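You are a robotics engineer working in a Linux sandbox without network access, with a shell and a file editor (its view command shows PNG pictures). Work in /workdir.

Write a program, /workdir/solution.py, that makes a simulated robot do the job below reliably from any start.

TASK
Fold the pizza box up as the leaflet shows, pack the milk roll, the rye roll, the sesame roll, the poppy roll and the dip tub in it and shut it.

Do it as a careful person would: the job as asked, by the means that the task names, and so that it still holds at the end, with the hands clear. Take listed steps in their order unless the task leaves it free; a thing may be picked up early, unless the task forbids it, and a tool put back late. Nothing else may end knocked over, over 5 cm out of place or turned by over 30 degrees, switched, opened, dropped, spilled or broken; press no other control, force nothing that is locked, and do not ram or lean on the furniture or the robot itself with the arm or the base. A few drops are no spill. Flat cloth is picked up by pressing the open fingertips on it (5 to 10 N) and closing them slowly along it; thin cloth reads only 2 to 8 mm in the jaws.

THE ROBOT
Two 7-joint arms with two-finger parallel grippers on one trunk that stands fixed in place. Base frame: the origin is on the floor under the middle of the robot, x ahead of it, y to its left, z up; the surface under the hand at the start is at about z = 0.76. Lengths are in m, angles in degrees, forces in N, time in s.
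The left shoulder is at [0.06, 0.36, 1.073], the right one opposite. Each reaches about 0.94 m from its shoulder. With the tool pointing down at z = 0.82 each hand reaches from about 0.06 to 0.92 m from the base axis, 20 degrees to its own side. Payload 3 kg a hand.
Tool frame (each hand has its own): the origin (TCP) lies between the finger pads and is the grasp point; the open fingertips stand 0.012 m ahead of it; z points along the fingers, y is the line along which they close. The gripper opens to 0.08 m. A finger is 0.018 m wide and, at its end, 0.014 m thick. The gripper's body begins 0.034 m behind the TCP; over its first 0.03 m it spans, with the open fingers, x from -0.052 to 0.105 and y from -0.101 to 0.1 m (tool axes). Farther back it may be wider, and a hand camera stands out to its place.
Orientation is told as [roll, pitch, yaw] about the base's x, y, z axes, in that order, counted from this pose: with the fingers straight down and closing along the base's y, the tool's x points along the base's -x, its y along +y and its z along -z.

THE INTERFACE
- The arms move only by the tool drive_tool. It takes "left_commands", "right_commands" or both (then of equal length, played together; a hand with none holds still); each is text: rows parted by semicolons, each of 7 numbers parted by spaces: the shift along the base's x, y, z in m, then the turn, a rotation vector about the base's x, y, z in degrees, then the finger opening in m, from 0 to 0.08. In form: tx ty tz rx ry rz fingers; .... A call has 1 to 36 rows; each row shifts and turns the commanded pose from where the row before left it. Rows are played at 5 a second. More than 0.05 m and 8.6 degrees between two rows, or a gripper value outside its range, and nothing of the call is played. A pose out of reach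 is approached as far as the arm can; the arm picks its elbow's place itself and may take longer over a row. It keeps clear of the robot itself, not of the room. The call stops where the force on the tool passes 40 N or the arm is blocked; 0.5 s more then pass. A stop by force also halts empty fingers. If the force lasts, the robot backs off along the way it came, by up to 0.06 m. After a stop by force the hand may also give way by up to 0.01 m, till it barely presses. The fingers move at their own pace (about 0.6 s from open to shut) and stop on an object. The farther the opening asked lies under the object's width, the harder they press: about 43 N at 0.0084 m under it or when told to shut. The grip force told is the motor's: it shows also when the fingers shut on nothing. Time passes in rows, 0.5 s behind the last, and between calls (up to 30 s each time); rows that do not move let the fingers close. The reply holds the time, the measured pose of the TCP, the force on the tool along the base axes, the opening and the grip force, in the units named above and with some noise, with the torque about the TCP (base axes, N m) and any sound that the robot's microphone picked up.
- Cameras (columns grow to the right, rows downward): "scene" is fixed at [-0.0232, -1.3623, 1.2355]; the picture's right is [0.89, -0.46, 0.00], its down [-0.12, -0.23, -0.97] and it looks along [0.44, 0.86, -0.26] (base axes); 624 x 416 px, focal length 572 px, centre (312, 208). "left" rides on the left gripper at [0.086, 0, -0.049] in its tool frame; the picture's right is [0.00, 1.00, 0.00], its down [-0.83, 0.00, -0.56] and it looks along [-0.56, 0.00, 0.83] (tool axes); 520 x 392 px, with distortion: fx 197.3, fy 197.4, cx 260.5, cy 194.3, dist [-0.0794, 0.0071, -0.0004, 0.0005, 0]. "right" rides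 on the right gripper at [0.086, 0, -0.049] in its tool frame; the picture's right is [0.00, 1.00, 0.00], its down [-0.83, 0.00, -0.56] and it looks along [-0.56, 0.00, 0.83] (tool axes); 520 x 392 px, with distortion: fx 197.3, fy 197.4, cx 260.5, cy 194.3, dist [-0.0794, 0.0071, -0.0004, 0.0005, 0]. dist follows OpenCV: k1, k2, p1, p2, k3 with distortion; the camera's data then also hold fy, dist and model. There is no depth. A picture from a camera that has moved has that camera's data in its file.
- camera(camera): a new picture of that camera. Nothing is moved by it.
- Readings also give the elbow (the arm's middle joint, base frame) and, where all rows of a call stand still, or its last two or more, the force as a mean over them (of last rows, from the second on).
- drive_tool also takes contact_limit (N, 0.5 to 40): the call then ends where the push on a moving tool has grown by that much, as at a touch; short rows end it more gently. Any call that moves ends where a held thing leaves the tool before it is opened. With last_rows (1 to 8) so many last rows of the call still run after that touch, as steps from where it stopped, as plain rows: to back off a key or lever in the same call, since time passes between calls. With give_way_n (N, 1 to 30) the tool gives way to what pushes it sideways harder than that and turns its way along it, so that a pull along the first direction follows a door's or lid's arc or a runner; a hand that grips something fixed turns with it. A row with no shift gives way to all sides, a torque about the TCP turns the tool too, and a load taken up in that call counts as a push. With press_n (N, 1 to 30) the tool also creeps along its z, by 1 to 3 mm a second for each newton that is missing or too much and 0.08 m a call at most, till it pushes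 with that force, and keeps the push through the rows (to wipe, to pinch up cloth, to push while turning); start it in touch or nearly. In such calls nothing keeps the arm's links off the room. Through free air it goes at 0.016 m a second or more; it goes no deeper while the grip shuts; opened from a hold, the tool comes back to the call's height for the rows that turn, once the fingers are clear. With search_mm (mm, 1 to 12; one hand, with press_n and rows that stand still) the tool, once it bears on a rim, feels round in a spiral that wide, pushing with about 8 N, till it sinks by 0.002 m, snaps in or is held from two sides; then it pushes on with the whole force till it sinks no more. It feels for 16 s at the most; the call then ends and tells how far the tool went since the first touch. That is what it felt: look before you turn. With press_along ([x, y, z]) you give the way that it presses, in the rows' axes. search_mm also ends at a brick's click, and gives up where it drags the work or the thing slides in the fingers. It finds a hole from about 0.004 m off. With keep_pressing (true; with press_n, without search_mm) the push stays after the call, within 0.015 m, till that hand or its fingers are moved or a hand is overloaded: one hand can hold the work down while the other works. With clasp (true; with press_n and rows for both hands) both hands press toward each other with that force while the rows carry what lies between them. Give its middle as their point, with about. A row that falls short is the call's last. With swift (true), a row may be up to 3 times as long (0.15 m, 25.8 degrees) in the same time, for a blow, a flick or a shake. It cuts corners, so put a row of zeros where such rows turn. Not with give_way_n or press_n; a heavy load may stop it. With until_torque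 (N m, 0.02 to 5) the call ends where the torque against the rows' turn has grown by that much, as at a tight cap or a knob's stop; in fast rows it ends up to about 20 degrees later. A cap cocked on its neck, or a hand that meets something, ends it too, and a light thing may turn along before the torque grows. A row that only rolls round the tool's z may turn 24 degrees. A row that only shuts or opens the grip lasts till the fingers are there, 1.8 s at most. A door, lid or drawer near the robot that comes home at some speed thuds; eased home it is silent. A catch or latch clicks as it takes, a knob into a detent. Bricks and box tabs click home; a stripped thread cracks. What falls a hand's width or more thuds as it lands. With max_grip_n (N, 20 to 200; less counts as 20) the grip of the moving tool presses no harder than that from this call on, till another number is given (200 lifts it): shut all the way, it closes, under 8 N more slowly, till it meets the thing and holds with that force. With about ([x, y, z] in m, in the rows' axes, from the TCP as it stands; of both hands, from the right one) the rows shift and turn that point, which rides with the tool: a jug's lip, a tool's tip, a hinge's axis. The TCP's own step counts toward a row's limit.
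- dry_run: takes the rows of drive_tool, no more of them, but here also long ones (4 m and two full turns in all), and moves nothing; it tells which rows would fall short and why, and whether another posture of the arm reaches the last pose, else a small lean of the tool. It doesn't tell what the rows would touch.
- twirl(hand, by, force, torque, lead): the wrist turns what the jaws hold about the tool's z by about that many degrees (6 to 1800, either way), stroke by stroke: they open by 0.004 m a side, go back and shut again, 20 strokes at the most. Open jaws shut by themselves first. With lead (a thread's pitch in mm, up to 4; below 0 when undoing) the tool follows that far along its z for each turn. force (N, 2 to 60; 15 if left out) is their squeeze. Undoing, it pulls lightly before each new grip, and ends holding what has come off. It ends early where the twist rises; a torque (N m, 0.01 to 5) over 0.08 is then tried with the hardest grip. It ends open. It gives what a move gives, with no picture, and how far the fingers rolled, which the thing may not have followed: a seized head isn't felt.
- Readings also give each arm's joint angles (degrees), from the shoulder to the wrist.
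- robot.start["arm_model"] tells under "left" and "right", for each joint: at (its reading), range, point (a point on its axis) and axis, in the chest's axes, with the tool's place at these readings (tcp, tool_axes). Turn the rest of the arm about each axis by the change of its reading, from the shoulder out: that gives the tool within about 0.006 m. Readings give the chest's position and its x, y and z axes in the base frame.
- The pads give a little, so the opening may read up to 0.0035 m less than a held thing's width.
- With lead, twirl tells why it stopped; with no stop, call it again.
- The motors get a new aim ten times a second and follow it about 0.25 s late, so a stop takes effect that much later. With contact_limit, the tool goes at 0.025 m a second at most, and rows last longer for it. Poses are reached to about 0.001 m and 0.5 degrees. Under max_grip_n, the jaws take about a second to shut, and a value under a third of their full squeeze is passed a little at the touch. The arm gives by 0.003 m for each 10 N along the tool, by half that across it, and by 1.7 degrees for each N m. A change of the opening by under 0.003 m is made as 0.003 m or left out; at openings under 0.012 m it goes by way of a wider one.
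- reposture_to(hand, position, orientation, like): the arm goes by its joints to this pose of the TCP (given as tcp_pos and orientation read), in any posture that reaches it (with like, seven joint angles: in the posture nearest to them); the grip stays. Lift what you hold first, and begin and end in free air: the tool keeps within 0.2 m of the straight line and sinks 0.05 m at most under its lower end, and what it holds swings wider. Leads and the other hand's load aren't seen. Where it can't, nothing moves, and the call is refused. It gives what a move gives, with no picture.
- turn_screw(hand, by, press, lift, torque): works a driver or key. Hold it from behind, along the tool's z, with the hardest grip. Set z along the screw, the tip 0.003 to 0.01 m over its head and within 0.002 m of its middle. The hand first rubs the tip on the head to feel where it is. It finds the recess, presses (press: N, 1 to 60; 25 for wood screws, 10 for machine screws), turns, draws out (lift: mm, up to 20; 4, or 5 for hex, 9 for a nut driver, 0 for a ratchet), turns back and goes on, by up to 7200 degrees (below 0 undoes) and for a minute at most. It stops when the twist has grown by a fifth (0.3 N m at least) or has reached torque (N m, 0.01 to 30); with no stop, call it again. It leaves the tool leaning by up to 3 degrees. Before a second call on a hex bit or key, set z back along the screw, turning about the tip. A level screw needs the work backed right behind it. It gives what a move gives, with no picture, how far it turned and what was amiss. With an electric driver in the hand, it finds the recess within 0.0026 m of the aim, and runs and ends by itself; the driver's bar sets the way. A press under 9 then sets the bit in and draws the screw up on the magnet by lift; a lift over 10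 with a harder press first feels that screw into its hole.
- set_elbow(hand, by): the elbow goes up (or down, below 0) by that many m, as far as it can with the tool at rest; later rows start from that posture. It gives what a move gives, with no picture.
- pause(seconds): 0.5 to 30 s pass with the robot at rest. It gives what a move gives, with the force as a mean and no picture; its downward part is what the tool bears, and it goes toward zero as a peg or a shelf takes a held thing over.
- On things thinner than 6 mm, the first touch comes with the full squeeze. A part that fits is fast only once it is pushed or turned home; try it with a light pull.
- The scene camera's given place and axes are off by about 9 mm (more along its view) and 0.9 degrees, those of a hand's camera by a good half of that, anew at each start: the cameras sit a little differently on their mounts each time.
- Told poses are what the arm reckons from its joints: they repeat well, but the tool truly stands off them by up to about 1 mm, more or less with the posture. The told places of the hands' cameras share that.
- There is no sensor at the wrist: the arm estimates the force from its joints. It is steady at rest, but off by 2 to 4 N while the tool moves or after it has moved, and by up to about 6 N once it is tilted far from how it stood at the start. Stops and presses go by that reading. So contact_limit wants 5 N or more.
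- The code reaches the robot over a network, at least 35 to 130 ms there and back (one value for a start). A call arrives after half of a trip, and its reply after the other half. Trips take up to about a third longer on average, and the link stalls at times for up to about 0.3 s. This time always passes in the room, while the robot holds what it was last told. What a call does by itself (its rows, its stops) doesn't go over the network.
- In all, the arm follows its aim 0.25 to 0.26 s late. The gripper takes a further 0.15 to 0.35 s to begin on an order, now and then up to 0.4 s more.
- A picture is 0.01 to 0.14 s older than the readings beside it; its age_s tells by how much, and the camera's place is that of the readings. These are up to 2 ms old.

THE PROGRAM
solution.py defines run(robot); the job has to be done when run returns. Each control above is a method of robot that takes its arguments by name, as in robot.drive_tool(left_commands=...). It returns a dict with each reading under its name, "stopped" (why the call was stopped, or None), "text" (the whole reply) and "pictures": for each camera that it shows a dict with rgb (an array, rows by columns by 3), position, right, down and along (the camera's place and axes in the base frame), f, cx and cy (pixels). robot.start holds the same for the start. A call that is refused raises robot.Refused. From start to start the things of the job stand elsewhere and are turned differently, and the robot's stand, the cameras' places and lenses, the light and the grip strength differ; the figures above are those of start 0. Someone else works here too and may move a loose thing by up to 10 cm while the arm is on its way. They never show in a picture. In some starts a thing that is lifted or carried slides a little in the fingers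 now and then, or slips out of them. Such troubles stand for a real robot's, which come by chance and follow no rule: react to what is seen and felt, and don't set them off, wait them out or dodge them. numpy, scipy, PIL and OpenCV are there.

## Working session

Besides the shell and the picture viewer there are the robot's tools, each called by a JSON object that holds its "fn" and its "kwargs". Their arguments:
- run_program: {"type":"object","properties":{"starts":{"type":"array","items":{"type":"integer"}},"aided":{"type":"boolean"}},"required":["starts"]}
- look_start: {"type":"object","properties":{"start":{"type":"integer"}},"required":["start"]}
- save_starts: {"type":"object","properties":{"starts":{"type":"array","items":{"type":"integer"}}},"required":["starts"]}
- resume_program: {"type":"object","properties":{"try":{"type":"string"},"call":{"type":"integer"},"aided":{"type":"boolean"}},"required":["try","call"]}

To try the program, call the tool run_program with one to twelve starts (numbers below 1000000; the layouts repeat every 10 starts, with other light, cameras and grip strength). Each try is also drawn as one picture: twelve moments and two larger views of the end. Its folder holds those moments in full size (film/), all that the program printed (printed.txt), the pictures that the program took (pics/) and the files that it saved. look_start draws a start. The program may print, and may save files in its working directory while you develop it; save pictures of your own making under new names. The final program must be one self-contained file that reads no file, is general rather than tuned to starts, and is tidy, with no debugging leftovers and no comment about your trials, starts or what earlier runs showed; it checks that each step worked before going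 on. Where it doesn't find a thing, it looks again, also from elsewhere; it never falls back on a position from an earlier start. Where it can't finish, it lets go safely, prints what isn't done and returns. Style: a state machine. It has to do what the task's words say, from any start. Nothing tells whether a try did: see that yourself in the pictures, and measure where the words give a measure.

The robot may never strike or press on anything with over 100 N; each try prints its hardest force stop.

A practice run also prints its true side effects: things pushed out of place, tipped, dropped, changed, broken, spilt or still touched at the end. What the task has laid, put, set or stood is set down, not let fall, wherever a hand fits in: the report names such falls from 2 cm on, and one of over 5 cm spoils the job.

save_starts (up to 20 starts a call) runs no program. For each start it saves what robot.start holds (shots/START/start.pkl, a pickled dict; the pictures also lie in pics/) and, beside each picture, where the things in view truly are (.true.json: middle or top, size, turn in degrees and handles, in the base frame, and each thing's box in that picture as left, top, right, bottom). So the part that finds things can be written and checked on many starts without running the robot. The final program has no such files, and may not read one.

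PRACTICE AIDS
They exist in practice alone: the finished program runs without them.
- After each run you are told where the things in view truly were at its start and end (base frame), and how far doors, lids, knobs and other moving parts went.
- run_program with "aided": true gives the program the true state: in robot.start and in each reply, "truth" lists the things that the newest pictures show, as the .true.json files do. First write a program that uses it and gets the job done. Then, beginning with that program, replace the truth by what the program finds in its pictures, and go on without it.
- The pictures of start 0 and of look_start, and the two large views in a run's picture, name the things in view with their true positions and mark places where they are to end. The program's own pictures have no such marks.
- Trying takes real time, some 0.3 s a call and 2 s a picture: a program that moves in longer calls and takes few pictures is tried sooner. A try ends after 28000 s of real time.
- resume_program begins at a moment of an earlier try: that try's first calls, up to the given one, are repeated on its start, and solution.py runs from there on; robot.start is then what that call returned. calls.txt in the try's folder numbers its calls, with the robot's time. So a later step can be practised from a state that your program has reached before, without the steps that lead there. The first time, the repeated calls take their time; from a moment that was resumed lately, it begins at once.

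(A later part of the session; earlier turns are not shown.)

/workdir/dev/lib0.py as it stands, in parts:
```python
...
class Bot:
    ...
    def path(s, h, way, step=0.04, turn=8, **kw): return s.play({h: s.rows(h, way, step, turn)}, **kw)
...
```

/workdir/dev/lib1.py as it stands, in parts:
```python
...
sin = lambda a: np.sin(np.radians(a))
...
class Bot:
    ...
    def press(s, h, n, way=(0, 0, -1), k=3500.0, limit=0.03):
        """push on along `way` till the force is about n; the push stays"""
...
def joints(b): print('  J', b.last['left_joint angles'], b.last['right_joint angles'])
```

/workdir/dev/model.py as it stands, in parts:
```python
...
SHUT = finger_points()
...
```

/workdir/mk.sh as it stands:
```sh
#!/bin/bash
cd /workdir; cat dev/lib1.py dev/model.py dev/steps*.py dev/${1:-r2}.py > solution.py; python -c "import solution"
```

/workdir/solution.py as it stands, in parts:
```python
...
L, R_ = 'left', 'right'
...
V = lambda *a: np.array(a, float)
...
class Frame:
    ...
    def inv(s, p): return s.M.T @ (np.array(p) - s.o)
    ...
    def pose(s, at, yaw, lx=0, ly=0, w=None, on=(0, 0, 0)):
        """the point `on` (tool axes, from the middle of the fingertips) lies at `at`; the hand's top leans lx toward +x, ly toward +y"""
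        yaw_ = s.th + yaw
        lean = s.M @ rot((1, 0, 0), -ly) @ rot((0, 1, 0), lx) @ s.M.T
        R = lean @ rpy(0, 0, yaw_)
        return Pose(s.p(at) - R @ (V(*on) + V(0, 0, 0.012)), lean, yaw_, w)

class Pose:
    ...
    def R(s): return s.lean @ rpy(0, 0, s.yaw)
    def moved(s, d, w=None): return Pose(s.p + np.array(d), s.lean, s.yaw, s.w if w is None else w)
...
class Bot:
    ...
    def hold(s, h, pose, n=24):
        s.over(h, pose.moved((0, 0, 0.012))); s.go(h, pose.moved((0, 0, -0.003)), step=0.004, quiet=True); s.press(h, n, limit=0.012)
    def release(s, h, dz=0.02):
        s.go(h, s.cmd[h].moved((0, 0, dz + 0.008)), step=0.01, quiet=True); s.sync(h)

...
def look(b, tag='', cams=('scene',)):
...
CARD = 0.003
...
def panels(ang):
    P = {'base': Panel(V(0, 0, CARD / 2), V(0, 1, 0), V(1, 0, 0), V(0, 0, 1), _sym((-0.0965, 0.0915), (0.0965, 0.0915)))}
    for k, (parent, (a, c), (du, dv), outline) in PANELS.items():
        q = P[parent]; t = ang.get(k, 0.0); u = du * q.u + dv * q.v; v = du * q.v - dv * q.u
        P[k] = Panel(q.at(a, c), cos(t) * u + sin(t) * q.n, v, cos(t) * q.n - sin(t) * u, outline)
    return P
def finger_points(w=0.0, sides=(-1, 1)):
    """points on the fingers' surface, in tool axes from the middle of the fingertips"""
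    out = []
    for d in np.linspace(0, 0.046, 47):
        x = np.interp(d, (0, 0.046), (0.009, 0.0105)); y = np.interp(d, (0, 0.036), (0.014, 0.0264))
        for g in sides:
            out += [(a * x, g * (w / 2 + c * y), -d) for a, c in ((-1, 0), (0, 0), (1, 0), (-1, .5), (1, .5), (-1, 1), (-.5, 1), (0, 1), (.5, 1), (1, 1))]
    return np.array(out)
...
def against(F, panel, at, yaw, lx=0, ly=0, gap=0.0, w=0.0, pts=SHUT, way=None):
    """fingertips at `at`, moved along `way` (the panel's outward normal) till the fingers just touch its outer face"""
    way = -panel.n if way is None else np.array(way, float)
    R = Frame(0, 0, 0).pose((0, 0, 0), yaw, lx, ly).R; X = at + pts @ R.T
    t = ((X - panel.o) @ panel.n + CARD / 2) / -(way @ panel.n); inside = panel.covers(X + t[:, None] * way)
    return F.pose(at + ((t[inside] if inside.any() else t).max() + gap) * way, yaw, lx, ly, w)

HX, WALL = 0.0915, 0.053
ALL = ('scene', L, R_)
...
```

View /workdir/runs/030_start7/film.png

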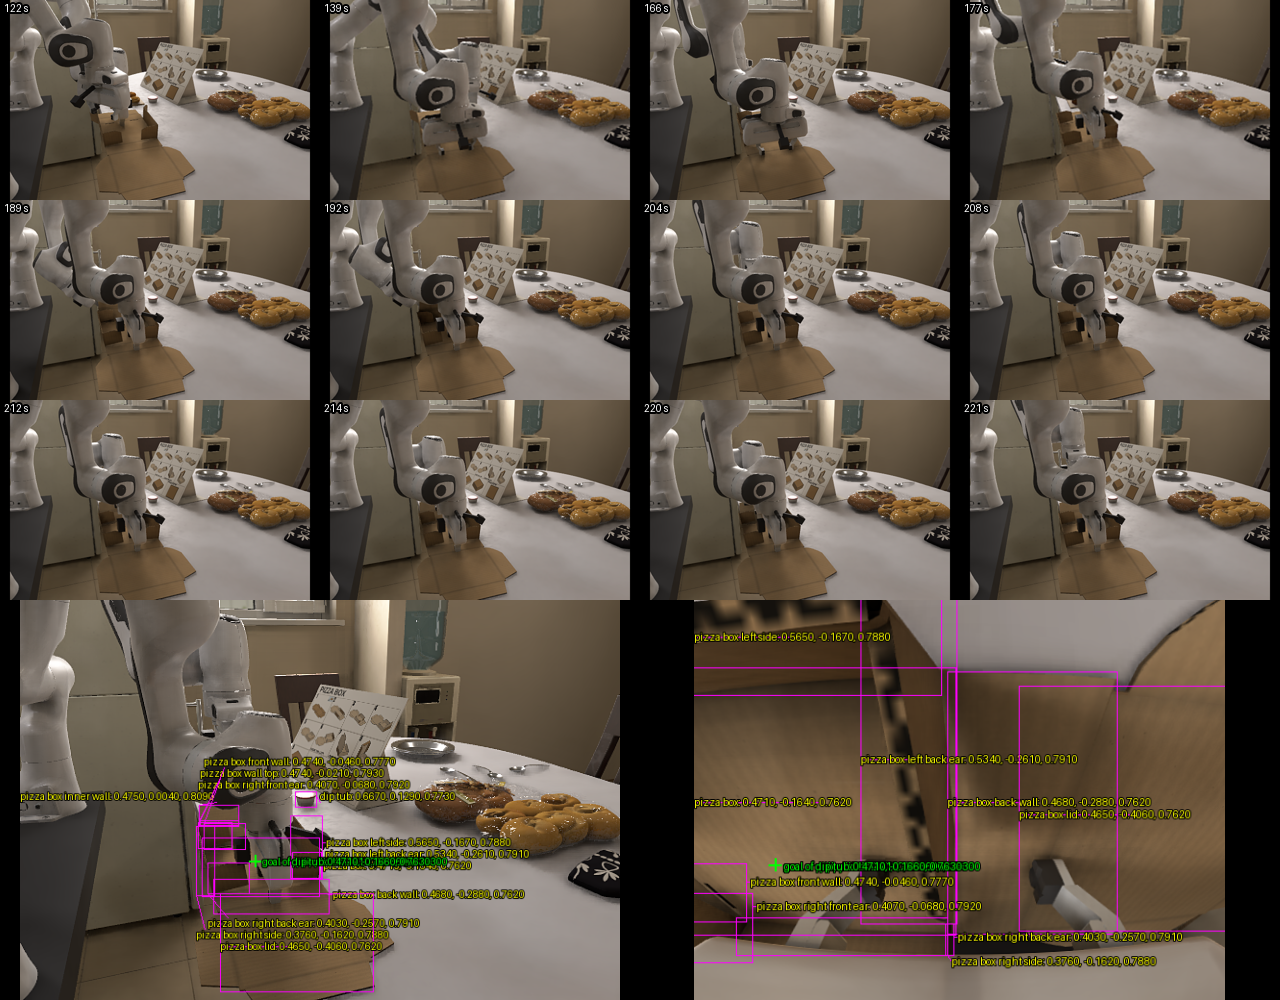

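```bash
cd /workdir
cat > dev/steps2.py <<'E'

def nudge(b, F, h, s, y):
    p = lambda d: F.pose((s * (HX + CARD / 2 + 0.009 + d), y, 0.04), -180 if h == L else 180, w=0.0)
    b.over(h, p(0.016)); b.go(h, p(-0.003), p(0.006), step=0.004); b.go(h, b.up(h, 0.88))
def front_up(b, F, top=90):
    def at(a, gap=0.0):
        p = panels({'front wall': a, 'wall top': 0.06 * a, 'inner wall': 0.05 * a})['inner wall']
        return against(F, p, p.at(0.02, -0.075), -180, lx=-45, gap=gap)
    b.over(L, at(0, 0.005).moved(F.M @ V(-0.035, 0, 0))); b.go(L, at(0, 0.003), step=0.01)
    b.go(L, *[at(a) for a in np.linspace(0, top, 20)]); look(b, 'front top', ('scene', L))
    b.go(L, *[at(a) for a in np.linspace(top, 28, 10)]); b.go(L, b.cmd[L].moved(F.M @ V(-0.04, 0, 0.0)), b.up(L, 0.95).moved(F.M @ V(-0.04, 0, 0.0)))
    return look(b, 'front rel', ALL)
def roll(b, F, a0, X=0.0, W=0.04):
    def corner(pt, y, ly=0, w=W):
        """the corner of the inner finger's tip that lies y from its pad, at pt"""
        return F.pose(pt, -180, ly=ly, w=w, on=(0, w / 2 + y, 0))
    def chain(a, f): return panels({'front wall': a, 'wall top': 0.52 * f, 'inner wall': 0.48 * f})['inner wall']
    def rise(a, f, gap=0.0):
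        p = chain(a, f); ly = np.interp(a + f, (60, 120), (22, 0))
        q = Frame(0, 0, 0, 0).pose(p.at(0.0525, X) - V(0, 0, np.interp(a, (30, 90), (0.02, 0.009))), -180, ly=ly, on=(0, W / 2 + 0.014, 0))
        return against(F, p, q.p + q.R @ V(0, 0, 0.012), -180, ly=ly, gap=gap, w=W, pts=finger_points(W, (1,)), way=(0, 1, 0))
    b.over(L, rise(a0, 0, 0.015), z=0.92)
    b.go(L, *[rise(a, 0.12 * (a - a0)) for a in np.linspace(a0, 90, 14)]); look(b, 'up', ALL)
    over = lambda a, f: corner(chain(a, f).at(0.044, X, -CARD / 2), 0.014)
    b.go(L, rise(90, 14), rise(90, 22), *[over(90, f) for f in np.linspace(30, 60, 6)]); look(b, 'f60', ALL)
    b.go(L, *[over(a, f) for a, f in np.linspace((90, 60), (88, 90), 6)]); look(b, 'f90', ALL)
    down = lambda a, f: corner(chain(a, f).at(0.030, X, -CARD / 2), 0.0)
    b.go(L, *[down(88, f) for f in np.linspace(90, 112, 5)]); look(b, 'f112', ALL)
    q = b.cmd[L]
    for dz in (0.008, 0.016, 0.022): b.go(L, q.moved((0, 0, -dz)), step=0.003); look(b, 'dz %.3f' % dz, ALL)
    z = F.inv(b.cmd[L].p)[2] - 0.012
    for w in (0.032, 0.024, 0.016, 0.012, 0.006):
        q = F.pose((X, 0.099 - max(w, 0.01) / 2, z), -180, w=w); b.go(L, q, q, q); look(b, 'w %.4f f %.0f' % (b.last['left_gripper_width'], b.last['left_finger_force']), ALL)
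    b.go(L, *[b.cmd[L].moved(0, 0.04)] * 4); look(b, 'open', ALL)
    b.go(L, b.up(L, 0.92)); return look(b, 'away', ALL)
E
cat > dev/r2.py <<'E'

def run(robot):
    b = Bot(robot)
    F = look(b, 'start', ALL)
    nudge(b, F, L, -1, 0.06); nudge(b, F, L, 1, 0.06); F = look(b, 'nudged', ALL)
    b.go(L, b.up(L, 0.92), F.pose((-0.12, 0.17, 0.15), -180, w=0.0))
    b.release(R_); b.go(R_, b.up(R_, 0.87))
    b.hold(R_, F.pose((0, -0.122, 0.003), 180, w=0.08))
    F = look(b, 'held', ALL)
    F = front_up(b, F)
    F = roll(b, F, b.ang['front wall'] if b.ang['front wall'] < 60 else 36)
E
./mk.sh; python - <<'E'
import sys; sys.path.insert(0,'/workdir')
import solution as S
from solution import *
class B:
    def __init__(s): s.cmd={}; s.last={'left_gripper_width':0,'left_finger_force':0}
    def over(s,h,q,**k): s.go(h,q)
    def up(s,h,z): return s.cmd[h]
    def go(s,h,*qs,**k):
        for q in qs[::2]: print(np.round(q.p+q.R@V(0,q.w/2,0.012),4), q.w)
        s.cmd[h]=qs[-1]
S.look=lambda b,t,c=0: print(t)
roll(B(),Frame(0,0,0,0),34)
E
```

```text
[-0.      0.2184  0.0405] 0.04
[-0.      0.2034  0.0405] 0.04
[-0.      0.1917  0.0562] 0.04
[-0.      0.1791  0.0699] 0.04
[-0.      0.1647  0.0816] 0.04
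[-0.      0.1492  0.0913] 0.04
[-0.      0.1328  0.0983] 0.04
[-0.      0.1157  0.1025] 0.04
up
[-0.      0.1006  0.103 ] 0.04
[-0.      0.0879  0.1011] 0.04
[-0.      0.0796  0.0957] 0.04
[-0.      0.0725  0.0888] 0.04
f60
[-0.      0.0695  0.0848] 0.04
[-0.      0.0659  0.0767] 0.04
[-0.      0.0639  0.068 ] 0.04
f90
[0.     0.0635 0.063 ] 0.04
[0.     0.0631 0.0567] 0.04
[0.     0.0639 0.0505] 0.04
f112
[0.     0.0639 0.0425] 0.04
dz 0.008
[0.     0.0639 0.0345] 0.04
dz 0.016
[0.     0.0639 0.0285] 0.04
dz 0.022
[0.     0.067  0.0285] 0.032
[0.     0.067  0.0285] 0.032
w 0.0000 f 0
[0.     0.075  0.0285] 0.024
[0.     0.075  0.0285] 0.024
w 0.0000 f 0
[0.     0.083  0.0285] 0.016
[0.     0.083  0.0285] 0.016
w 0.0000 f 0
[0.     0.087  0.0285] 0.012
[0.     0.087  0.0285] 0.012
w 0.0000 f 0
[0.     0.091  0.0285] 0.006
[0.     0.091  0.0285] 0.006
w 0.0000 f 0
[0.     0.074  0.0285] 0.04
[0.     0.074  0.0285] 0.04
open
[0.     0.074  0.0285] 0.04
away
```

{"fn": "resume_program", "kwargs": {"try": "029_start7", "call": 102, "aided": true}}

```text
start 7: the program ran to its end; ended at 237 s after 89 calls; force stops 0; side effects: roll box is still touched; roll box lid is still touched; picture: runs/031_start7/film.png
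truly, at the start (base frame, m): pizza box middle [0.586, -0.151, 0.761], turned -171.0 degrees; milk roll middle [0.487, 0.222, 0.782], turned -90.0 degrees; pizza box inside top [0.586, -0.153, 0.763], turned -171.0 degrees; rye roll middle [0.487, 0.138, 0.781], turned -65.0 degrees; sesame roll middle [0.573, 0.222, 0.781], turned -40.0 degrees; poppy roll middle [0.573, 0.138, 0.781], turned -15.0 degrees; dip tub middle [0.667, 0.129, 0.773], turned -85.0 degrees; pizza box right side middle [0.47, -0.171, 0.761], turned to 0.0 degrees (shut 90.0, open 0.0); pizza box right back ear middle [0.49, -0.291, 0.761], turned to 0.0 degrees (shut 90.0, open 0.0); pizza box back wall middle [0.606, -0.273, 0.761], turned to -0.0 degrees (shut 90.0, open 0.0); bread board middle [0.53, 0.18, 0.764], turned -90.0 degrees; pizza box right front ear middle [0.45, -0.05, 0.761], turned to -0.0 degrees (shut 90.0, open 0.0); pizza box front wall middle [0.566, -0.03, 0.761], turned to -0.0 degrees (shut 90.0, open 0.0); pizza box left side middle [0.703, -0.132, 0.761], turned to 0.0 degrees (shut 90.0, open 0.0); pizza box wall top middle [0.561, 0.0, 0.761], turned to -0.0 degrees (shut 90.0, open 0.0); pizza box left back ear middle [0.723, -0.253, 0.761], turned to 0.0 degrees (shut 90.0, open 0.0)
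truly, at the end (base frame, m): pizza box middle [0.467, -0.156, 0.761], turned 179.0 degrees; milk roll middle [0.487, 0.222, 0.782], turned -90.0 degrees; pizza box inside top [0.467, -0.157, 0.763], turned 179.0 degrees; rye roll middle [0.487, 0.138, 0.781], turned -65.0 degrees; sesame roll middle [0.573, 0.222, 0.781], turned -40.0 degrees; poppy roll middle [0.573, 0.138, 0.781], turned -15.0 degrees; dip tub middle [0.667, 0.129, 0.773], turned -85.0 degrees; pizza box back wall middle [0.465, -0.279, 0.761], turned to 0.0 degrees (shut 90.0, open 0.0); pizza box left back ear middle [0.527, -0.252, 0.788], turned to 86.3 degrees (shut 90.0, open 0.0); pizza box right back ear middle [0.403, -0.248, 0.788], turned to 88.7 degrees (shut 90.0, open 0.0); pizza box inner wall middle [0.469, -0.051, 0.823], turned to 39.8 degrees (shut 90.0, open 0.0); pizza box wall top middle [0.469, -0.028, 0.807], turned to 56.8 degrees (shut 90.0, open 0.0); pizza box lid middle [0.463, -0.397, 0.761], turned to 0.0 degrees (shut 90.0, open 0.0); pizza box front wall middle [0.469, -0.043, 0.783], turned to 52.0 degrees (shut 90.0, open 0.0); pizza box left front ear middle [0.531, -0.062, 0.788], turned to 87.4 degrees (shut 90.0, open 0.0); pizza box right front ear middle [0.406, -0.06, 0.788], turned to 86.6 degrees (shut 90.0, open 0.0)
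truly, parts that move: pizza box right side turns from 90 (shut) to 0 (open) degrees: 0 at the start, 0 to 90 on the way, 89.1 at the end; pizza box right back ear turns from 90 (shut) to 0 (open) degrees: 0 at the start, 0 to 88.9 on the way, 88.7 at the end; pizza box back wall turns from 90 (shut) to 0 (open) degrees: -0 at the start, -0.1 to 3.7 on the way, 0 at the end; pizza box right front ear turns from 90 (shut) to 0 (open) degrees: -0 at the start, -0 to 90.1 on the way, 86.6 at the end; pizza box front wall turns from 90 (shut) to 0 (open) degrees: -0 at the start, -0 to 90.5 on the way, 52 at the end; pizza box left side turns from 90 (shut) to 0 (open) degrees: 0 at the start, 0 to 90.7 on the way, 90 at the end; pizza box wall top turns from 90 (shut) to 0 (open) degrees: -0 at the start, -0 to 98.3 on the way, 56.8 at the end; pizza box left back ear turns from 90 (shut) to 0 (open) degrees: 0 at the start, 0 to 86.5 on the way, 86.3 at the end
start t166 (0.4644, -0.1556, -0.2) tilt 0 rfe=86 lbe=86 rbe=89 rs=83 FL [-2  0  0] FR [-3  1 22]
nudged t181 (0.4644, -0.1556, -0.2) tilt 0 lbe=86 rbe=89 lfe=87 ls=91 rs=89 FL [0 0 0] FR [-3  0 22]
held t192 (0.4644, -0.1559, -0.3) tilt 0 lbe=86 rbe=89 ls=91 rs=89 rfe=86 FL [0 0 1] FR [-6 -2 22]
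front top t202 (0.4672, -0.1554, -1.0) tilt 4 bw=4 rfe=89 lbe=86 rbe=89 iw=3 wt=4 fw=87 rs=88 ls=90 lfe=89 FL [-2  3 -1] FR [-3  0 24]
front rel t206 (0.4672, -0.1551, -1.2) tilt 0 lbe=86 rbe=89 ls=90 rs=88 FL [ 0  0 -1] FR [ 0  0 19]
up t213 (0.4671, -0.1553, -1.1) tilt 1 iw=3 wt=4 lbe=86 rbe=89 fw=89 lfe=90 rfe=90 ls=90 FL [-1  2  0] FR [-1  1 21]
f60 t216 (0.4671, -0.1553, -1.1) tilt 1 iw=13 wt=44 lbe=86 fw=90 rbe=89 lfe=90 rfe=90 ls=90 FL [-1  4  2] FR [-1  0 21]
f90 t218 (0.4672, -0.1552, -1.1) tilt 0 iw=13 wt=68 fw=90 lbe=86 rbe=89 lfe=90 rfe=90 ls=90 rs=88 FL [1 0 4] FR [-1  0 20]
f112 t220 (0.4672, -0.1552, -1.1) tilt 0 wt=87 iw=11 fw=89 lbe=86 lfe=90 rbe=89 rfe=90 ls=90 rs=89 FL [-1  0  5] FR [-1  0 20]
dz 0.008 t221 (0.4672, -0.1552, -1.1) tilt 0 wt=97 iw=12 fw=90 lbe=86 lfe=90 rfe=90 rbe=89 ls=90 rs=90 FL [-2  0  7] FR [-1  0 20]
dz 0.016 t222 (0.4672, -0.1552, -1.1) tilt 0 wt=98 iw=22 fw=90 lfe=90 lbe=86 rfe=90 rbe=89 ls=90 rs=90 FL [0 0 8] FR [-1 -1 21]
dz 0.022 t224 (0.4672, -0.1552, -1.1) tilt 0 iw=31 wt=98 fw=90 lfe=90 rfe=90 lbe=86 rbe=89 ls=90 rs=90 FL [ 0 -2  7] FR [-2  0 21]
w 0.0333 f 4 t226 (0.4672, -0.1554, -1.0) tilt 0 iw=36 wt=98 fw=90 lfe=90 rfe=90 lbe=86 rbe=89 ls=90 rs=90 FL [-2  1  6] FR [-1  0 20]
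w 0.0244 f 6 t228 (0.4672, -0.1558, -1.1) tilt 0 wt=98 iw=49 fw=90 lfe=90 lbe=86 rbe=89 ls=90 rs=90 FL [0 1 7] FR [-2 -2 20]
w 0.0181 f 12 t230 (0.4672, -0.1556, -1.0) tilt 0 wt=96 iw=63 fw=89 lfe=90 lbe=86 rbe=89 ls=90 rs=90 FL [-2  0  4] FR [-1 -2 20]
w 0.0178 f 23 t231 (0.4670, -0.1556, -1.0) tilt 0 wt=96 iw=65 fw=89 lfe=90 lbe=86 rbe=89 ls=90 rs=90 FL [ 1 -5  3] FR [-1 -2 20]
w 0.0166 f 42 t233 (0.4668, -0.1556, -1.0) tilt 0 wt=92 iw=70 fw=89 lfe=90 lbe=86 rbe=89 ls=90 rs=90 FL [ 0 -6  3] FR [-1 -2 20]
open t235 (0.4668, -0.1556, -1.0) tilt 0 wt=80 iw=62 fw=87 lfe=89 lbe=86 rbe=89 ls=90 rs=90 rfe=89 FL [-2 -2  3] FR [-1 -2 20]
away t237 (0.4668, -0.1556, -1.0) tilt 0 lbe=86 rbe=89 iw=40 wt=57 fw=52 lfe=87 rfe=87 ls=90 rs=89 FL [ 0  0 -1] FR [-2 -3 21]
```

```bash
cd /workdir; cut -c1-200 runs/031_start7/printed.txt | head -6
```

```text
start t166 (0.4644, -0.1556, -0.2) tilt 0 rfe=86 lbe=86 rbe=89 rs=83 FL [-2  0  0] FR [-3  1 22]
nudged t181 (0.4644, -0.1556, -0.2) tilt 0 lbe=86 rbe=89 lfe=87 ls=91 rs=89 FL [0 0 0] FR [-3  0 22]
held t192 (0.4644, -0.1559, -0.3) tilt 0 lbe=86 rbe=89 ls=91 rs=89 rfe=86 FL [0 0 1] FR [-6 -2 22]
front top t202 (0.4672, -0.1554, -1.0) tilt 4 bw=4 rfe=89 lbe=86 rbe=89 iw=3 wt=4 fw=87 rs=88 ls=90 lfe=89 FL [-2  3 -1] FR [-3  0 24]
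front rel t206 (0.4672, -0.1551, -1.2) tilt 0 lbe=86 rbe=89 ls=90 rs=88 FL [ 0  0 -1] FR [ 0  0 19]
up t213 (0.4671, -0.1553, -1.1) tilt 1 iw=3 wt=4 lbe=86 rbe=89 fw=89 lfe=90 rfe=90 ls=90 FL [-1  2  0] FR [-1  1 21]
```

```bash
cd /workdir; grep camera runs/031_start7/calls.txt | tail -48 | awk 'NR%3==0' | tr '\n' ';'
cat > dev/r2.py <<'E'

def run(robot):
    b = Bot(robot)
    F = look(b, 'start', ALL)
    def st(tag): look(b, tag + ' w %.4f f %.0f' % (b.last['left_gripper_width'], b.last['left_finger_force']), (L,))
    b.go(L, F.pose((0, 0.099 - 0.033 / 2, 0.016), -180, w=0.033), step=0.003); st('low')
    for w in (0.026, 0.02, 0.014, 0.0, 0.0, 0.024, 0.0):
        q = F.pose((0, 0.099 - max(min(w, b.last['left_gripper_width']), b.last['left_gripper_width'] - 0.004) / 2, 0.016), -180, w=w); b.go(L, q, q, q); st('')
    for ly in (5, 10, 15, 0):
        q = F.pose((0, 0.098, 0.016), -180, ly=ly, w=0.0, on=(0, -b.last['left_gripper_width'] / 2, 0)); b.go(L, q, q, turn=2); st('lean %d' % ly)
    b.go(L, *[b.cmd[L].moved(0, 0.04)] * 4); look(b, 'open', ALL)
E
./mk.sh
```

```text
129 201.8 s camera;134 206.4 s camera;139 213.4 s camera;143 215.9 s camera;147 218.0 s camera;151 219.9 s camera;155 221.3 s camera;159 222.8 s camera;163 224.1 s camera;167 226.4 s camera;171 227.9 s camera;175 229.9 s camera;179 231.4 s camera;183 232.9 s camera;187 235.4 s camera;191 236.8 s camera;
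```

{"fn": "resume_program", "kwargs": {"try": "031_start7", "call": 167, "aided": true}}

```text
start 7: the program ran to its end; ended at 248 s after 31 calls; force stops 0; side effects: roll box is still touched; roll box lid is still touched; picture: runs/032_start7/film.png
truly, at the start (base frame, m): pizza box middle [0.586, -0.151, 0.761], turned -171.0 degrees; milk roll middle [0.487, 0.222, 0.782], turned -90.0 degrees; pizza box inside top [0.586, -0.153, 0.763], turned -171.0 degrees; rye roll middle [0.487, 0.138, 0.781], turned -65.0 degrees; sesame roll middle [0.573, 0.222, 0.781], turned -40.0 degrees; poppy roll middle [0.573, 0.138, 0.781], turned -15.0 degrees; dip tub middle [0.667, 0.129, 0.773], turned -85.0 degrees; pizza box right side middle [0.47, -0.171, 0.761], turned to 0.0 degrees (shut 90.0, open 0.0); pizza box right back ear middle [0.49, -0.291, 0.761], turned to 0.0 degrees (shut 90.0, open 0.0); pizza box back wall middle [0.606, -0.273, 0.761], turned to -0.0 degrees (shut 90.0, open 0.0); bread board middle [0.53, 0.18, 0.764], turned -90.0 degrees; pizza box right front ear middle [0.45, -0.05, 0.761], turned to -0.0 degrees (shut 90.0, open 0.0); pizza box front wall middle [0.566, -0.03, 0.761], turned to -0.0 degrees (shut 90.0, open 0.0); pizza box left side middle [0.703, -0.132, 0.761], turned to 0.0 degrees (shut 90.0, open 0.0); pizza box wall top middle [0.561, 0.0, 0.761], turned to -0.0 degrees (shut 90.0, open 0.0); pizza box left back ear middle [0.723, -0.253, 0.761], turned to 0.0 degrees (shut 90.0, open 0.0)
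truly, at the end (base frame, m): pizza box middle [0.467, -0.155, 0.761], turned 179.0 degrees; pizza box inside top [0.467, -0.157, 0.763], turned 179.0 degrees; dip tub middle [0.667, 0.129, 0.773], turned -85.0 degrees; pizza box inner wall middle [0.468, -0.065, 0.789], turned to 97.4 degrees (shut 90.0, open 0.0); pizza box front wall middle [0.468, -0.058, 0.788], turned to 89.5 degrees (shut 90.0, open 0.0); pizza box back wall middle [0.465, -0.278, 0.761], turned to 0.0 degrees (shut 90.0, open 0.0); pizza box wall top middle [0.468, -0.062, 0.815], turned to 81.8 degrees (shut 90.0, open 0.0); pizza box left front ear middle [0.53, -0.063, 0.788], turned to 89.6 degrees (shut 90.0, open 0.0); pizza box left back ear middle [0.527, -0.251, 0.788], turned to 86.3 degrees (shut 90.0, open 0.0); pizza box right back ear middle [0.403, -0.248, 0.788], turned to 88.7 degrees (shut 90.0, open 0.0); pizza box lid middle [0.463, -0.396, 0.761], turned to 0.0 degrees (shut 90.0, open 0.0); pizza box right side middle [0.375, -0.154, 0.788], turned to 89.4 degrees (shut 90.0, open 0.0); pizza box left side middle [0.558, -0.156, 0.788], turned to 89.9 degrees (shut 90.0, open 0.0); pizza box left lid wing middle [0.571, -0.402, 0.762], turned to 1.2 degrees (shut 90.0, open 0.0); pizza box right lid wing middle [0.355, -0.398, 0.761], turned to 0.0 degrees (shut 90.0, open 0.0); pizza box lid flap middle [0.461, -0.51, 0.762], turned to 0.0 degrees (shut 90.0, open 0.0)
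truly, parts that move: pizza box right side turns from 90 (shut) to 0 (open) degrees: 0 at the start, 0 to 90 on the way, 89.4 at the end; pizza box right back ear turns from 90 (shut) to 0 (open) degrees: 0 at the start, 0 to 88.9 on the way, 88.7 at the end; pizza box back wall turns from 90 (shut) to 0 (open) degrees: -0 at the start, -0.1 to 3.7 on the way, 0 at the end; pizza box right front ear turns from 90 (shut) to 0 (open) degrees: -0 at the start, -0 to 90.1 on the way, 90 at the end; pizza box front wall turns from 90 (shut) to 0 (open) degrees: -0 at the start, -0 to 90.5 on the way, 89.5 at the end; pizza box left side turns from 90 (shut) to 0 (open) degrees: 0 at the start, 0 to 90.7 on the way, 89.9 at the end; pizza box wall top turns from 90 (shut) to 0 (open) degrees: -0 at the start, -0 to 98.3 on the way, 81.8 at the end; pizza box left back ear turns from 90 (shut) to 0 (open) degrees: 0 at the start, 0 to 86.5 on the way, 86.3 at the end
start t226 (0.4672, -0.1554, -1.0) tilt 0 iw=36 wt=98 fw=90 lfe=90 rfe=90 lbe=86 rbe=89 ls=90 rs=90 FL [-2  1  6] FR [-1  0 20]
low w 0.0326 f 1 t229 (0.4672, -0.1554, -1.0) tilt 0 iw=52 fw=90 wt=98 lfe=90 lbe=86 rbe=89 rs=90 ls=90 FL [ 1 -1  6] FR [-1  0 21]
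 w 0.0259 f 2 t230 (0.4672, -0.1554, -1.0) tilt 0 iw=60 fw=90 wt=98 lfe=90 lbe=86 rbe=89 rs=90 ls=90 FL [ 0 -2  4] FR [-1 -1 20]
 w 0.0229 f 14 t232 (0.4666, -0.1554, -0.9) tilt 0 iw=66 fw=89 wt=95 lfe=90 lbe=86 rbe=89 rs=90 ls=90 FL [-1 -4  4] FR [-1  0 20]
 w 0.0189 f 24 t233 (0.4666, -0.1554, -0.9) tilt 0 iw=85 fw=90 wt=81 lfe=90 lbe=86 rbe=89 rs=90 ls=90 FL [-1 -1  5] FR [ 0  0 19]
 w 0.0089 f 42 t234 (0.4666, -0.1554, -0.9) tilt 0 fw=90 iw=108 wt=72 lfe=90 lbe=86 rbe=89 rs=90 ls=90 FL [0 4 8] FR [-1  0 20]
 w 0.0089 f 42 t236 (0.4666, -0.1554, -0.9) tilt 0 fw=90 iw=108 wt=72 lfe=90 lbe=86 rbe=89 rs=90 ls=90 FL [ 1 -9  3] FR [-1  1 20]
 w 0.0241 f 0 t237 (0.4666, -0.1554, -0.9) tilt 0 fw=90 iw=101 wt=78 lfe=90 lbe=86 rbe=89 rs=90 ls=90 FL [-1  0  1] FR [-1  1 20]
 w 0.0089 f 42 t238 (0.4668, -0.1562, -1.1) tilt 0 fw=90 iw=101 wt=80 lfe=90 lbe=86 rbe=89 ls=90 rs=90 FL [1 6 2] FR [-1 -2 19]
lean 5 w 0.0096 f 42 t240 (0.4664, -0.1554, -0.9) tilt 0 fw=90 iw=104 wt=76 lfe=90 lbe=86 rbe=89 ls=90 rs=90 FL [ 2 -7  1] FR [-1  0 20]
lean 10 w 0.0111 f 42 t241 (0.4664, -0.1552, -0.9) tilt 0 fw=90 iw=106 wt=74 lfe=90 lbe=86 rbe=89 ls=90 rs=90 FL [ 2 -8  0] FR [-1  1 20]
lean 15 w 0.0126 f 42 t243 (0.4664, -0.1548, -0.9) tilt 0 fw=90 iw=108 wt=72 lfe=90 lbe=86 rbe=89 ls=90 rs=89 FL [ 2 -7 -3] FR [-2  2 19]
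SOUND heard: click, click
lean 0 w 0.0092 f 42 t245 (0.4666, -0.1550, -0.9) tilt 0 fw=90 iw=98 wt=82 lfe=90 lbe=86 rbe=89 ls=90 rs=89 FL [-3  2  0] FR [ 0  2 19]
open t248 (0.4666, -0.1550, -0.9) tilt 0 iw=97 fw=90 wt=82 lfe=90 lbe=86 rbe=89 rs=89 ls=90 FL [ 0 -1  1] FR [-1  1 19]
```

```bash
cd /workdir
python - <<'E'
s=open('/workdir/dev/steps2.py').read()
s=s[:s.index("    b.go(L, *[rise(a, 0.12")]+'''    b.go(L, *[rise(a, 0.12 * (a - a0)) for a in np.linspace(a0, 90, 14)])
    over = lambda a, f: corner(chain(a, f).at(0.044, X, -CARD / 2), 0.014)
    down = lambda a, f: corner(chain(a, f).at(0.030, X, -CARD / 2), 0.0)
    b.go(L, rise(90, 14), rise(90, 22), *[over(90, f) for f in np.linspace(30, 60, 6)], *[over(a, f) for a, f in np.linspace((90, 60), (88, 90), 6)], *[down(88, f) for f in np.linspace(90, 112, 5)]); look(b, 'f112', ALL)
    jaws = lambda w, z, y=None: F.pose((X, 0.099 - w / 2 if y is None else y, z), -180, w=w)
    b.go(L, b.cmd[L].moved((0, 0, -0.022)), jaws(0.033, 0.0285), jaws(0.033, 0.0285), jaws(0.033, 0.016), step=0.003)
    b.go(L, jaws(0.026, 0.016), jaws(0.026, 0.016), jaws(0.02, 0.016), jaws(0.02, 0.016), *[jaws(0.0, 0.016, y) for y in (0.090, 0.092, 0.093, 0.093)])
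    look(b, 'shut w %.4f' % b.last['left_gripper_width'], ALL)
    b.go(L, jaws(0.016, 0.016, 0.093), jaws(0.016, 0.016, 0.093), jaws(0.016, 0.016, 0.093), jaws(0.016, 0.010, 0.093), step=0.003)
    look(b, 'palm', (L,)); b.press(L, 18, limit=0.01); look(b, 'pressed z %.4f' % (b.last['left_tcp_pos'][2] - 0.772), (L,))
    b.go(L, b.up(L, 0.92)); return look(b, 'away', ALL)
'''
open('/workdir/dev/steps2.py','w').write(s)
E
cat > dev/steps3.py <<'E'

LID = -0.1495
def grip_side(b, F, y=-0.03):
    q = lambda w: F.pose((HX, y, 0.022), 90, w=w)
    b.over(R_, q(0.03)); b.go(R_, q(0.0), q(0.0), q(0.0)); print('grip', b.last['right_gripper_width'])
def carry(b, F, G, y=-0.03):
    def at(t):
        k = min(1, 1.5 * t) if G.o[0] > F.o[0] else max(0, 1.5 * t - 0.5)
        return Frame(*(F.o + k * (G.o - F.o))[:2], F.th + t * (G.th - F.th)).pose((HX, y, 0.0225), 90, w=0.0)
    b.go(R_, *[at(t) for t in np.linspace(0, 1, 25)]); joints(b)
    q = b.cmd[R_].moved(0, 0.03); b.go(R_, q, q, q, b.up(R_, 0.88, 0.03))
    return look(b, 'carried', ALL)
def hold_lid(b, F, h):
    s = 1 if h == R_ else -1
    b.hold(h, F.pose((s * 0.05, LID - 0.058, 0.003), 180 if h == R_ else 0, w=0.08))
def wing(b, F, h, top=168):
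    s = 1 if h == R_ else -1; name = ('left' if s > 0 else 'right') + ' lid wing'; yaw = 180 if h == R_ else 0
    def at(a, v, gap=0.0):
        p = panels({name: a})[name]; sv = np.sign(p.outline[:, 1].sum()); k = np.interp(a, (50, 80), (15, 0))
        lean = np.interp(a, (130, 170), (28, 22))
        if a < 90: return against(F, p, p.at(0.045, sv * v) - V(0, 0, 0.011), yaw - s * k, lx=s * lean, ly=-lean * sin(k), gap=gap, way=(s, 0, 0))
        return against(F, p, p.at(0.036, sv * v), yaw, lx=s * lean, gap=gap)
    b.over(h, at(0, 0.15, 0.012)); joints(b)
    b.go(h, at(0, 0.15, 0.002), *[at(a, 0.15) for a in np.linspace(0, 80, 14)], step=0.005); look(b, 'wing 80', ('scene', h))
    b.go(h, at(45, 0.15, 0.004), at(45, 0.09, 0.004))
    b.go(h, *[at(a, 0.09) for a in np.linspace(45, top, 22)]); look(b, 'wing top', ('scene', h)); joints(b)
    b.press(h, 20); look(b, 'wing pressed', ('scene', h))
    b.go(h, *[at(a, 0.09) for a in np.linspace(top, 80, 10)], quiet=True); look(b, 'wing rel', ('scene', h))
    for a in (100, 110, 120):
        b.go(h, *[at(c, 0.09) for c in np.linspace(80, a, 5)], *[at(c, 0.09) for c in np.linspace(a, 80, 8)]); look(b, 'nudged %d' % a, ('scene', h))
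    b.go(h, b.up(h, 0.88))
def flap(b, F, top=95):
    def at(a, gap=0.0):
        p = panels({'lid flap': a})['lid flap']; x = -0.04 * np.sign(p.v[0])
        return against(F, p, p.at(0.034, x), -90, ly=-45, gap=gap)
    b.over(L, at(0).moved(F.M @ V(0, -0.025, 0))); joints(b); b.go(L, at(0, 0.002), step=0.01)
    b.go(L, *[at(a) for a in np.linspace(0, top, 18)]); look(b, 'flap top', ALL)
    b.go(L, *[at(a) for a in np.linspace(top, 30, 8)]); b.go(L, b.cmd[L].moved(F.M @ V(0, -0.02, 0)))
    return look(b, 'flap rel', ALL)
E
cat > dev/r2.py <<'E'

def run(robot):
    b = Bot(robot)
    F = look(b, 'start', ALL)
    F = roll(b, F, 36)
    b.go(L, F.pose((-0.05, 0.25, 0.15), -90, w=0.0))
    b.release(R_); grip_side(b, F)
    F = carry(b, F, Frame(0.40 + 0.265, F.o[1] + 0.0, -90))
    hold_lid(b, F, R_); wing(b, F, L)
    b.release(R_); b.go(R_, b.up(R_, 0.88), F.pose((0.16, -0.3, 0.1), 180, w=0.0)); F = look(b, 'left done', ALL)
    hold_lid(b, F, L); wing(b, F, R_)
    b.release(L); b.go(L, b.up(L, 0.88), F.pose((-0.12, -0.38, 0.12), -90, w=0.0)); F = look(b, 'right done', ALL)
    hold_lid(b, F, R_); flap(b, F)
E
./mk.sh
```

```text
(no output)
```

{"fn": "resume_program", "kwargs": {"try": "031_start7", "call": 134, "aided": true}}

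```text
start 7: the program crashed; ended at 255 s after 35 calls; force stops 0; side effects: roll box lid is still touched; picture: runs/033_start7/film.png
truly, at the start (base frame, m): pizza box middle [0.586, -0.151, 0.761], turned -171.0 degrees; milk roll middle [0.487, 0.222, 0.782], turned -90.0 degrees; pizza box inside top [0.586, -0.153, 0.763], turned -171.0 degrees; rye roll middle [0.487, 0.138, 0.781], turned -65.0 degrees; sesame roll middle [0.573, 0.222, 0.781], turned -40.0 degrees; poppy roll middle [0.573, 0.138, 0.781], turned -15.0 degrees; dip tub middle [0.667, 0.129, 0.773], turned -85.0 degrees; pizza box right side middle [0.47, -0.171, 0.761], turned to 0.0 degrees (shut 90.0, open 0.0); pizza box right back ear middle [0.49, -0.291, 0.761], turned to 0.0 degrees (shut 90.0, open 0.0); pizza box back wall middle [0.606, -0.273, 0.761], turned to -0.0 degrees (shut 90.0, open 0.0); bread board middle [0.53, 0.18, 0.764], turned -90.0 degrees; pizza box right front ear middle [0.45, -0.05, 0.761], turned to -0.0 degrees (shut 90.0, open 0.0); pizza box front wall middle [0.566, -0.03, 0.761], turned to -0.0 degrees (shut 90.0, open 0.0); pizza box left side middle [0.703, -0.132, 0.761], turned to 0.0 degrees (shut 90.0, open 0.0); pizza box wall top middle [0.561, 0.0, 0.761], turned to -0.0 degrees (shut 90.0, open 0.0); pizza box left back ear middle [0.723, -0.253, 0.761], turned to 0.0 degrees (shut 90.0, open 0.0)
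truly, at the end (base frame, m): pizza box middle [0.666, -0.155, 0.764], turned 90.0 degrees; milk roll middle [0.487, 0.222, 0.782], turned -90.0 degrees; pizza box inside top [0.664, -0.155, 0.766], turned 90.0 degrees; rye roll middle [0.487, 0.138, 0.781], turned -65.0 degrees; sesame roll middle [0.573, 0.222, 0.781], turned -40.0 degrees; poppy roll middle [0.573, 0.138, 0.781], turned -15.0 degrees; dip tub middle [0.667, 0.129, 0.773], turned -85.0 degrees; pizza box lid middle [0.424, -0.154, 0.761], turned to 0.1 degrees (shut 90.0, open 0.0); pizza box left lid wing middle [0.421, -0.262, 0.762], turned to 1.2 degrees (shut 90.0, open 0.0); pizza box back wall middle [0.542, -0.155, 0.761], turned to 1.5 degrees (shut 90.0, open 0.0); pizza box left back ear middle [0.57, -0.217, 0.788], turned to 86.3 degrees (shut 90.0, open 0.0); pizza box lid flap middle [0.311, -0.154, 0.761], turned to 0.0 degrees (shut 90.0, open 0.0); pizza box right back ear middle [0.571, -0.093, 0.788], turned to 88.6 degrees (shut 90.0, open 0.0); pizza box right lid wing middle [0.421, -0.047, 0.761], turned to 0.0 degrees (shut 90.0, open 0.0); bread board middle [0.53, 0.18, 0.764], turned -90.0 degrees; pizza box left side middle [0.665, -0.247, 0.791], turned to 89.7 degrees (shut 90.0, open 0.0)
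truly, parts that move: pizza box right side turns from 90 (shut) to 0 (open) degrees: 0 at the start, 0 to 90 on the way, 89.4 at the end; pizza box right back ear turns from 90 (shut) to 0 (open) degrees: 0 at the start, 0 to 88.9 on the way, 88.6 at the end; pizza box back wall turns from 90 (shut) to 0 (open) degrees: -0 at the start, -0.1 to 3.7 on the way, 1.5 at the end; pizza box right front ear turns from 90 (shut) to 0 (open) degrees: -0 at the start, -0 to 89.7 on the way, 89.6 at the end; pizza box front wall turns from 90 (shut) to 0 (open) degrees: -0 at the start, -0 to 90.1 on the way, 89.8 at the end; pizza box left side turns from 90 (shut) to 0 (open) degrees: 0 at the start, 0 to 90.7 on the way, 89.7 at the end; pizza box wall top turns from 90 (shut) to 0 (open) degrees: -0 at the start, -0 to 97.3 on the way, 69.8 at the end; pizza box left back ear turns from 90 (shut) to 0 (open) degrees: 0 at the start, 0 to 86.5 on the way, 86.3 at the end
0]
f112 t218 (0.4672, -0.1552, -1.1) tilt 0 wt=88 iw=11 fw=88 lbe=86 rbe=89 lfe=90 rfe=90 ls=90 rs=89 FL [ 1 -2  4] FR [-1  0 20]
shut w 0.0089 t224 (0.4670, -0.1554, -1.0) tilt 0 iw=110 fw=90 wt=70 lfe=90 rfe=90 lbe=86 rbe=89 ls=90 rs=90 FL [-2  2 11] FR [ 0  0 19]
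palm t226 (0.4668, -0.1554, -1.0) tilt 0 fw=90 iw=109 wt=70 lfe=90 rfe=90 lbe=86 rbe=89 ls=90 rs=89 FL [-2  0  7] FR [ 0  0 19]
pressed z 0.0122 t228 (0.4670, -0.1554, -1.0) tilt 0 fw=90 iw=109 wt=69 lfe=90 rfe=90 lbe=86 rbe=89 ls=90 rs=89 FL [-5  3 17] FR [ 0 -1 19]
away t230 (0.4670, -0.1554, -1.0) tilt 0 lbe=86 rbe=89 wt=70 iw=109 fw=90 lfe=90 rfe=90 ls=90 rs=89 FL [ 0 -1 -2] FR [ 0  0 19]
grip 0.0026
  J [64.5, -2.9, -28.5, 146.6, -2.2, 36.0, -53.3] [15.3, 32.4, -4.0, 118.6, 4.8, 28.8, 7.9]
carried t248 (0.6656, -0.1554, -90.2) tilt 0 ls=90 lbe=86 wt=70 iw=108 bw=2 fw=90 rbe=89 rs=89 lfe=90 FL [-1 -1  1] FR [-1  0 -2]
solution.py:158: RuntimeWarning: divide by zero encountered in divide
  t = ((X - panel.o) @ panel.n + CARD / 2) / -(way @ panel.n); inside = panel.covers(X + t[:, None] * way)
solution.py:158: RuntimeWarning: invalid value encountered in multiply
  t = ((X - panel.o) @ panel.n + CARD / 2) / -(way @ panel.n); inside = panel.covers(X + t[:, None] * way)
solution.py:159: RuntimeWarning: invalid value encountered in multiply
  return F.pose(at + ((t[inside] if inside.any() else t).max() + gap) * way, yaw, lx, ly, w)
Traceback (most recent call last):
  File "solution.py", line 303, in run
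    hold_lid(b, F, R_); wing(b, F, L)
                        ~~~~^^^^^^^^^
  File "solution.py", line 278, in wing
    b.over(h, at(0, 0.15, 0.012)); joints(b)
    ~~~~~~^^^^^^^^^^^^^^^^^^^^^^^
  File "solution.py", line 82, in over
    return s.go(h, s.up(h, z), top, pose, **kw)
           ~~~~^^^^^^^^^^^^^^^^^^^^^^^^^^^^^^^^
  File "solution.py", line 76, in go
    def go(s, h, *poses, **kw): return s.move([{h: q} for q in poses], **kw)
                                       ~~~~~~^^^^^^^^^^^^^^^^^^^^^^^^^^^^^^^
  File "solution.py", line 58, in move
    n = max(n, int(np.ceil(max(np.linalg.norm(b[h].p - a[h].p) / step, ang / turn) - 1e-6)))
               ~~~^^^^^^^^^^^^^^^^^^^^^^^^^^^^^^^^^^^^^^^^^^^^^^^^^^^^^^^^^^^^^^^^^^^^^^^^^
ValueError: cannot convert float NaN to integer
```

```bash
cd /workdir; cut -c1-200 runs/033_start7/printed.txt | head -14
```

```text
start t206 (0.4672, -0.1551, -1.2) tilt 0 lbe=86 rbe=89 ls=90 rs=88 rfe=86 FL [ 0  0 -1] FR [-1  0 20]
f112 t218 (0.4672, -0.1552, -1.1) tilt 0 wt=88 iw=11 fw=88 lbe=86 rbe=89 lfe=90 rfe=90 ls=90 rs=89 FL [ 1 -2  4] FR [-1  0 20]
shut w 0.0089 t224 (0.4670, -0.1554, -1.0) tilt 0 iw=110 fw=90 wt=70 lfe=90 rfe=90 lbe=86 rbe=89 ls=90 rs=90 FL [-2  2 11] FR [ 0  0 19]
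palm t226 (0.4668, -0.1554, -1.0) tilt 0 fw=90 iw=109 wt=70 lfe=90 rfe=90 lbe=86 rbe=89 ls=90 rs=89 FL [-2  0  7] FR [ 0  0 19]
pressed z 0.0122 t228 (0.4670, -0.1554, -1.0) tilt 0 fw=90 iw=109 wt=69 lfe=90 rfe=90 lbe=86 rbe=89 ls=90 rs=89 FL [-5  3 17] FR [ 0 -1 19]
away t230 (0.4670, -0.1554, -1.0) tilt 0 lbe=86 rbe=89 wt=70 iw=109 fw=90 lfe=90 rfe=90 ls=90 rs=89 FL [ 0 -1 -2] FR [ 0  0 19]
grip 0.0026
  J [64.5, -2.9, -28.5, 146.6, -2.2, 36.0, -53.3] [15.3, 32.4, -4.0, 118.6, 4.8, 28.8, 7.9]
carried t248 (0.6656, -0.1554, -90.2) tilt 0 ls=90 lbe=86 wt=70 iw=108 bw=2 fw=90 rbe=89 rs=89 lfe=90 FL [-1 -1  1] FR [-1  0 -2]
solution.py:158: RuntimeWarning: divide by zero encountered in divide
  t = ((X - panel.o) @ panel.n + CARD / 2) / -(way @ panel.n); inside = panel.covers(X + t[:, None] * way)
solution.py:158: RuntimeWarning: invalid value encountered in multiply
  t = ((X - panel.o) @ panel.n + CARD / 2) / -(way @ panel.n); inside = panel.covers(X + t[:, None] * way)
solution.py:159: RuntimeWarning: invalid value encountered in multiply
```

```bash
cd /workdir; grep camera runs/033_start7/calls.txt | tail -17 | tr '\n' ';'
cat >> dev/model.py <<'E'
def beside(F, panel, u, v, out, dip, yaw, lx=0, ly=0, gap=0.0, w=0.0, pts=SHUT):
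    """fingertips `dip` under the panel's free edge at (u, v), moved along `out` till the fingers just touch it"""
    E = panel.at(u, v, -CARD / 2); at = E - V(0, 0, dip); out = np.array(out, float)
    X = at + pts @ Frame(0, 0, 0).pose((0, 0, 0), yaw, lx, ly).R.T; X = X[X[:, 2] < E[2] + 0.0005]
    slope = (panel.u @ out) / max(panel.u[2], 0.05)
    t = ((E - X) @ out - (E[2] - X[:, 2]).clip(0) * slope).max()
    return F.pose(at + (t + gap) * out, yaw, lx, ly, w)
E
python - <<'E'
s=open('/workdir/dev/steps3.py').read()
s=s.replace("return against(F, p, p.at(0.045, sv * v) - V(0, 0, 0.011), yaw - s * k, lx=s * lean, ly=-lean * sin(k), gap=gap, way=(s, 0, 0))","return beside(F, p, 0.045, sv * v, (s, 0, 0), 0.010, yaw - s * k, lx=s * lean, ly=-lean * sin(k), gap=gap)")
open('/workdir/dev/steps3.py','w').write(s)
s=open('/workdir/dev/steps2.py').read()
i=s.index("    b.go(L, jaws(0.016, 0.016, 0.093), jaws")
s=s[:i]+'''    seat(b, F)
    b.go(L, b.up(L, 0.92)); return look(b, 'away', ALL)
def seat(b, F):
    rock = lambda ly, w=0.0: F.pose((0, 0.093, 0.036), -180, ly=ly, w=w, on=(0, 0, -0.02))
    for k in range(3):
        b.go(L, rock(10), rock(10), turn=3); look(b, 'lean 10', (L,))
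        for ly in (5, 2, 0, -3, -6):
            b.go(L, rock(ly), turn=0.7); done = 'click' in b.last['text']; look(b, 'lean %d' % ly, (L,))
            if done: break
        b.go(L, rock(0, 0.016), rock(0, 0.016), rock(0, 0.016)); look(b, 'opened', (L,))
        b.go(L, rock(0, 0.016).moved((0, 0, -0.005)), step=0.003); done |= 'click' in b.last['text']; b.press(L, 20, limit=0.01); look(b, 'pressed', (L,))
        b.go(L, rock(0, 0.016))
        if done: break
        b.go(L, rock(0), rock(0), rock(0))
'''
open('/workdir/dev/steps2.py','w').write(s)
s=open('/workdir/dev/r2.py').read()
s=s.replace("    F = roll(b, F, 36)\n","    b.cmd[L].w = 0.0; seat(b, F); b.go(L, b.up(L, 0.92, 0.016))\n")
open('/workdir/dev/r2.py','w').write(s)
E
./mk.sh
```

```text
135 206.5 s camera;136 206.6 s camera;137 206.7 s camera;141 217.7 s camera;142 217.8 s camera;143 217.9 s camera;146 223.8 s camera;147 223.9 s camera;148 224.0 s camera;150 226.5 s camera;153 228.4 s camera;155 229.9 s camera;156 230.0 s camera;157 230.1 s camera;164 248.1 s camera;165 248.2 s camera;166 248.3 s camera;
```

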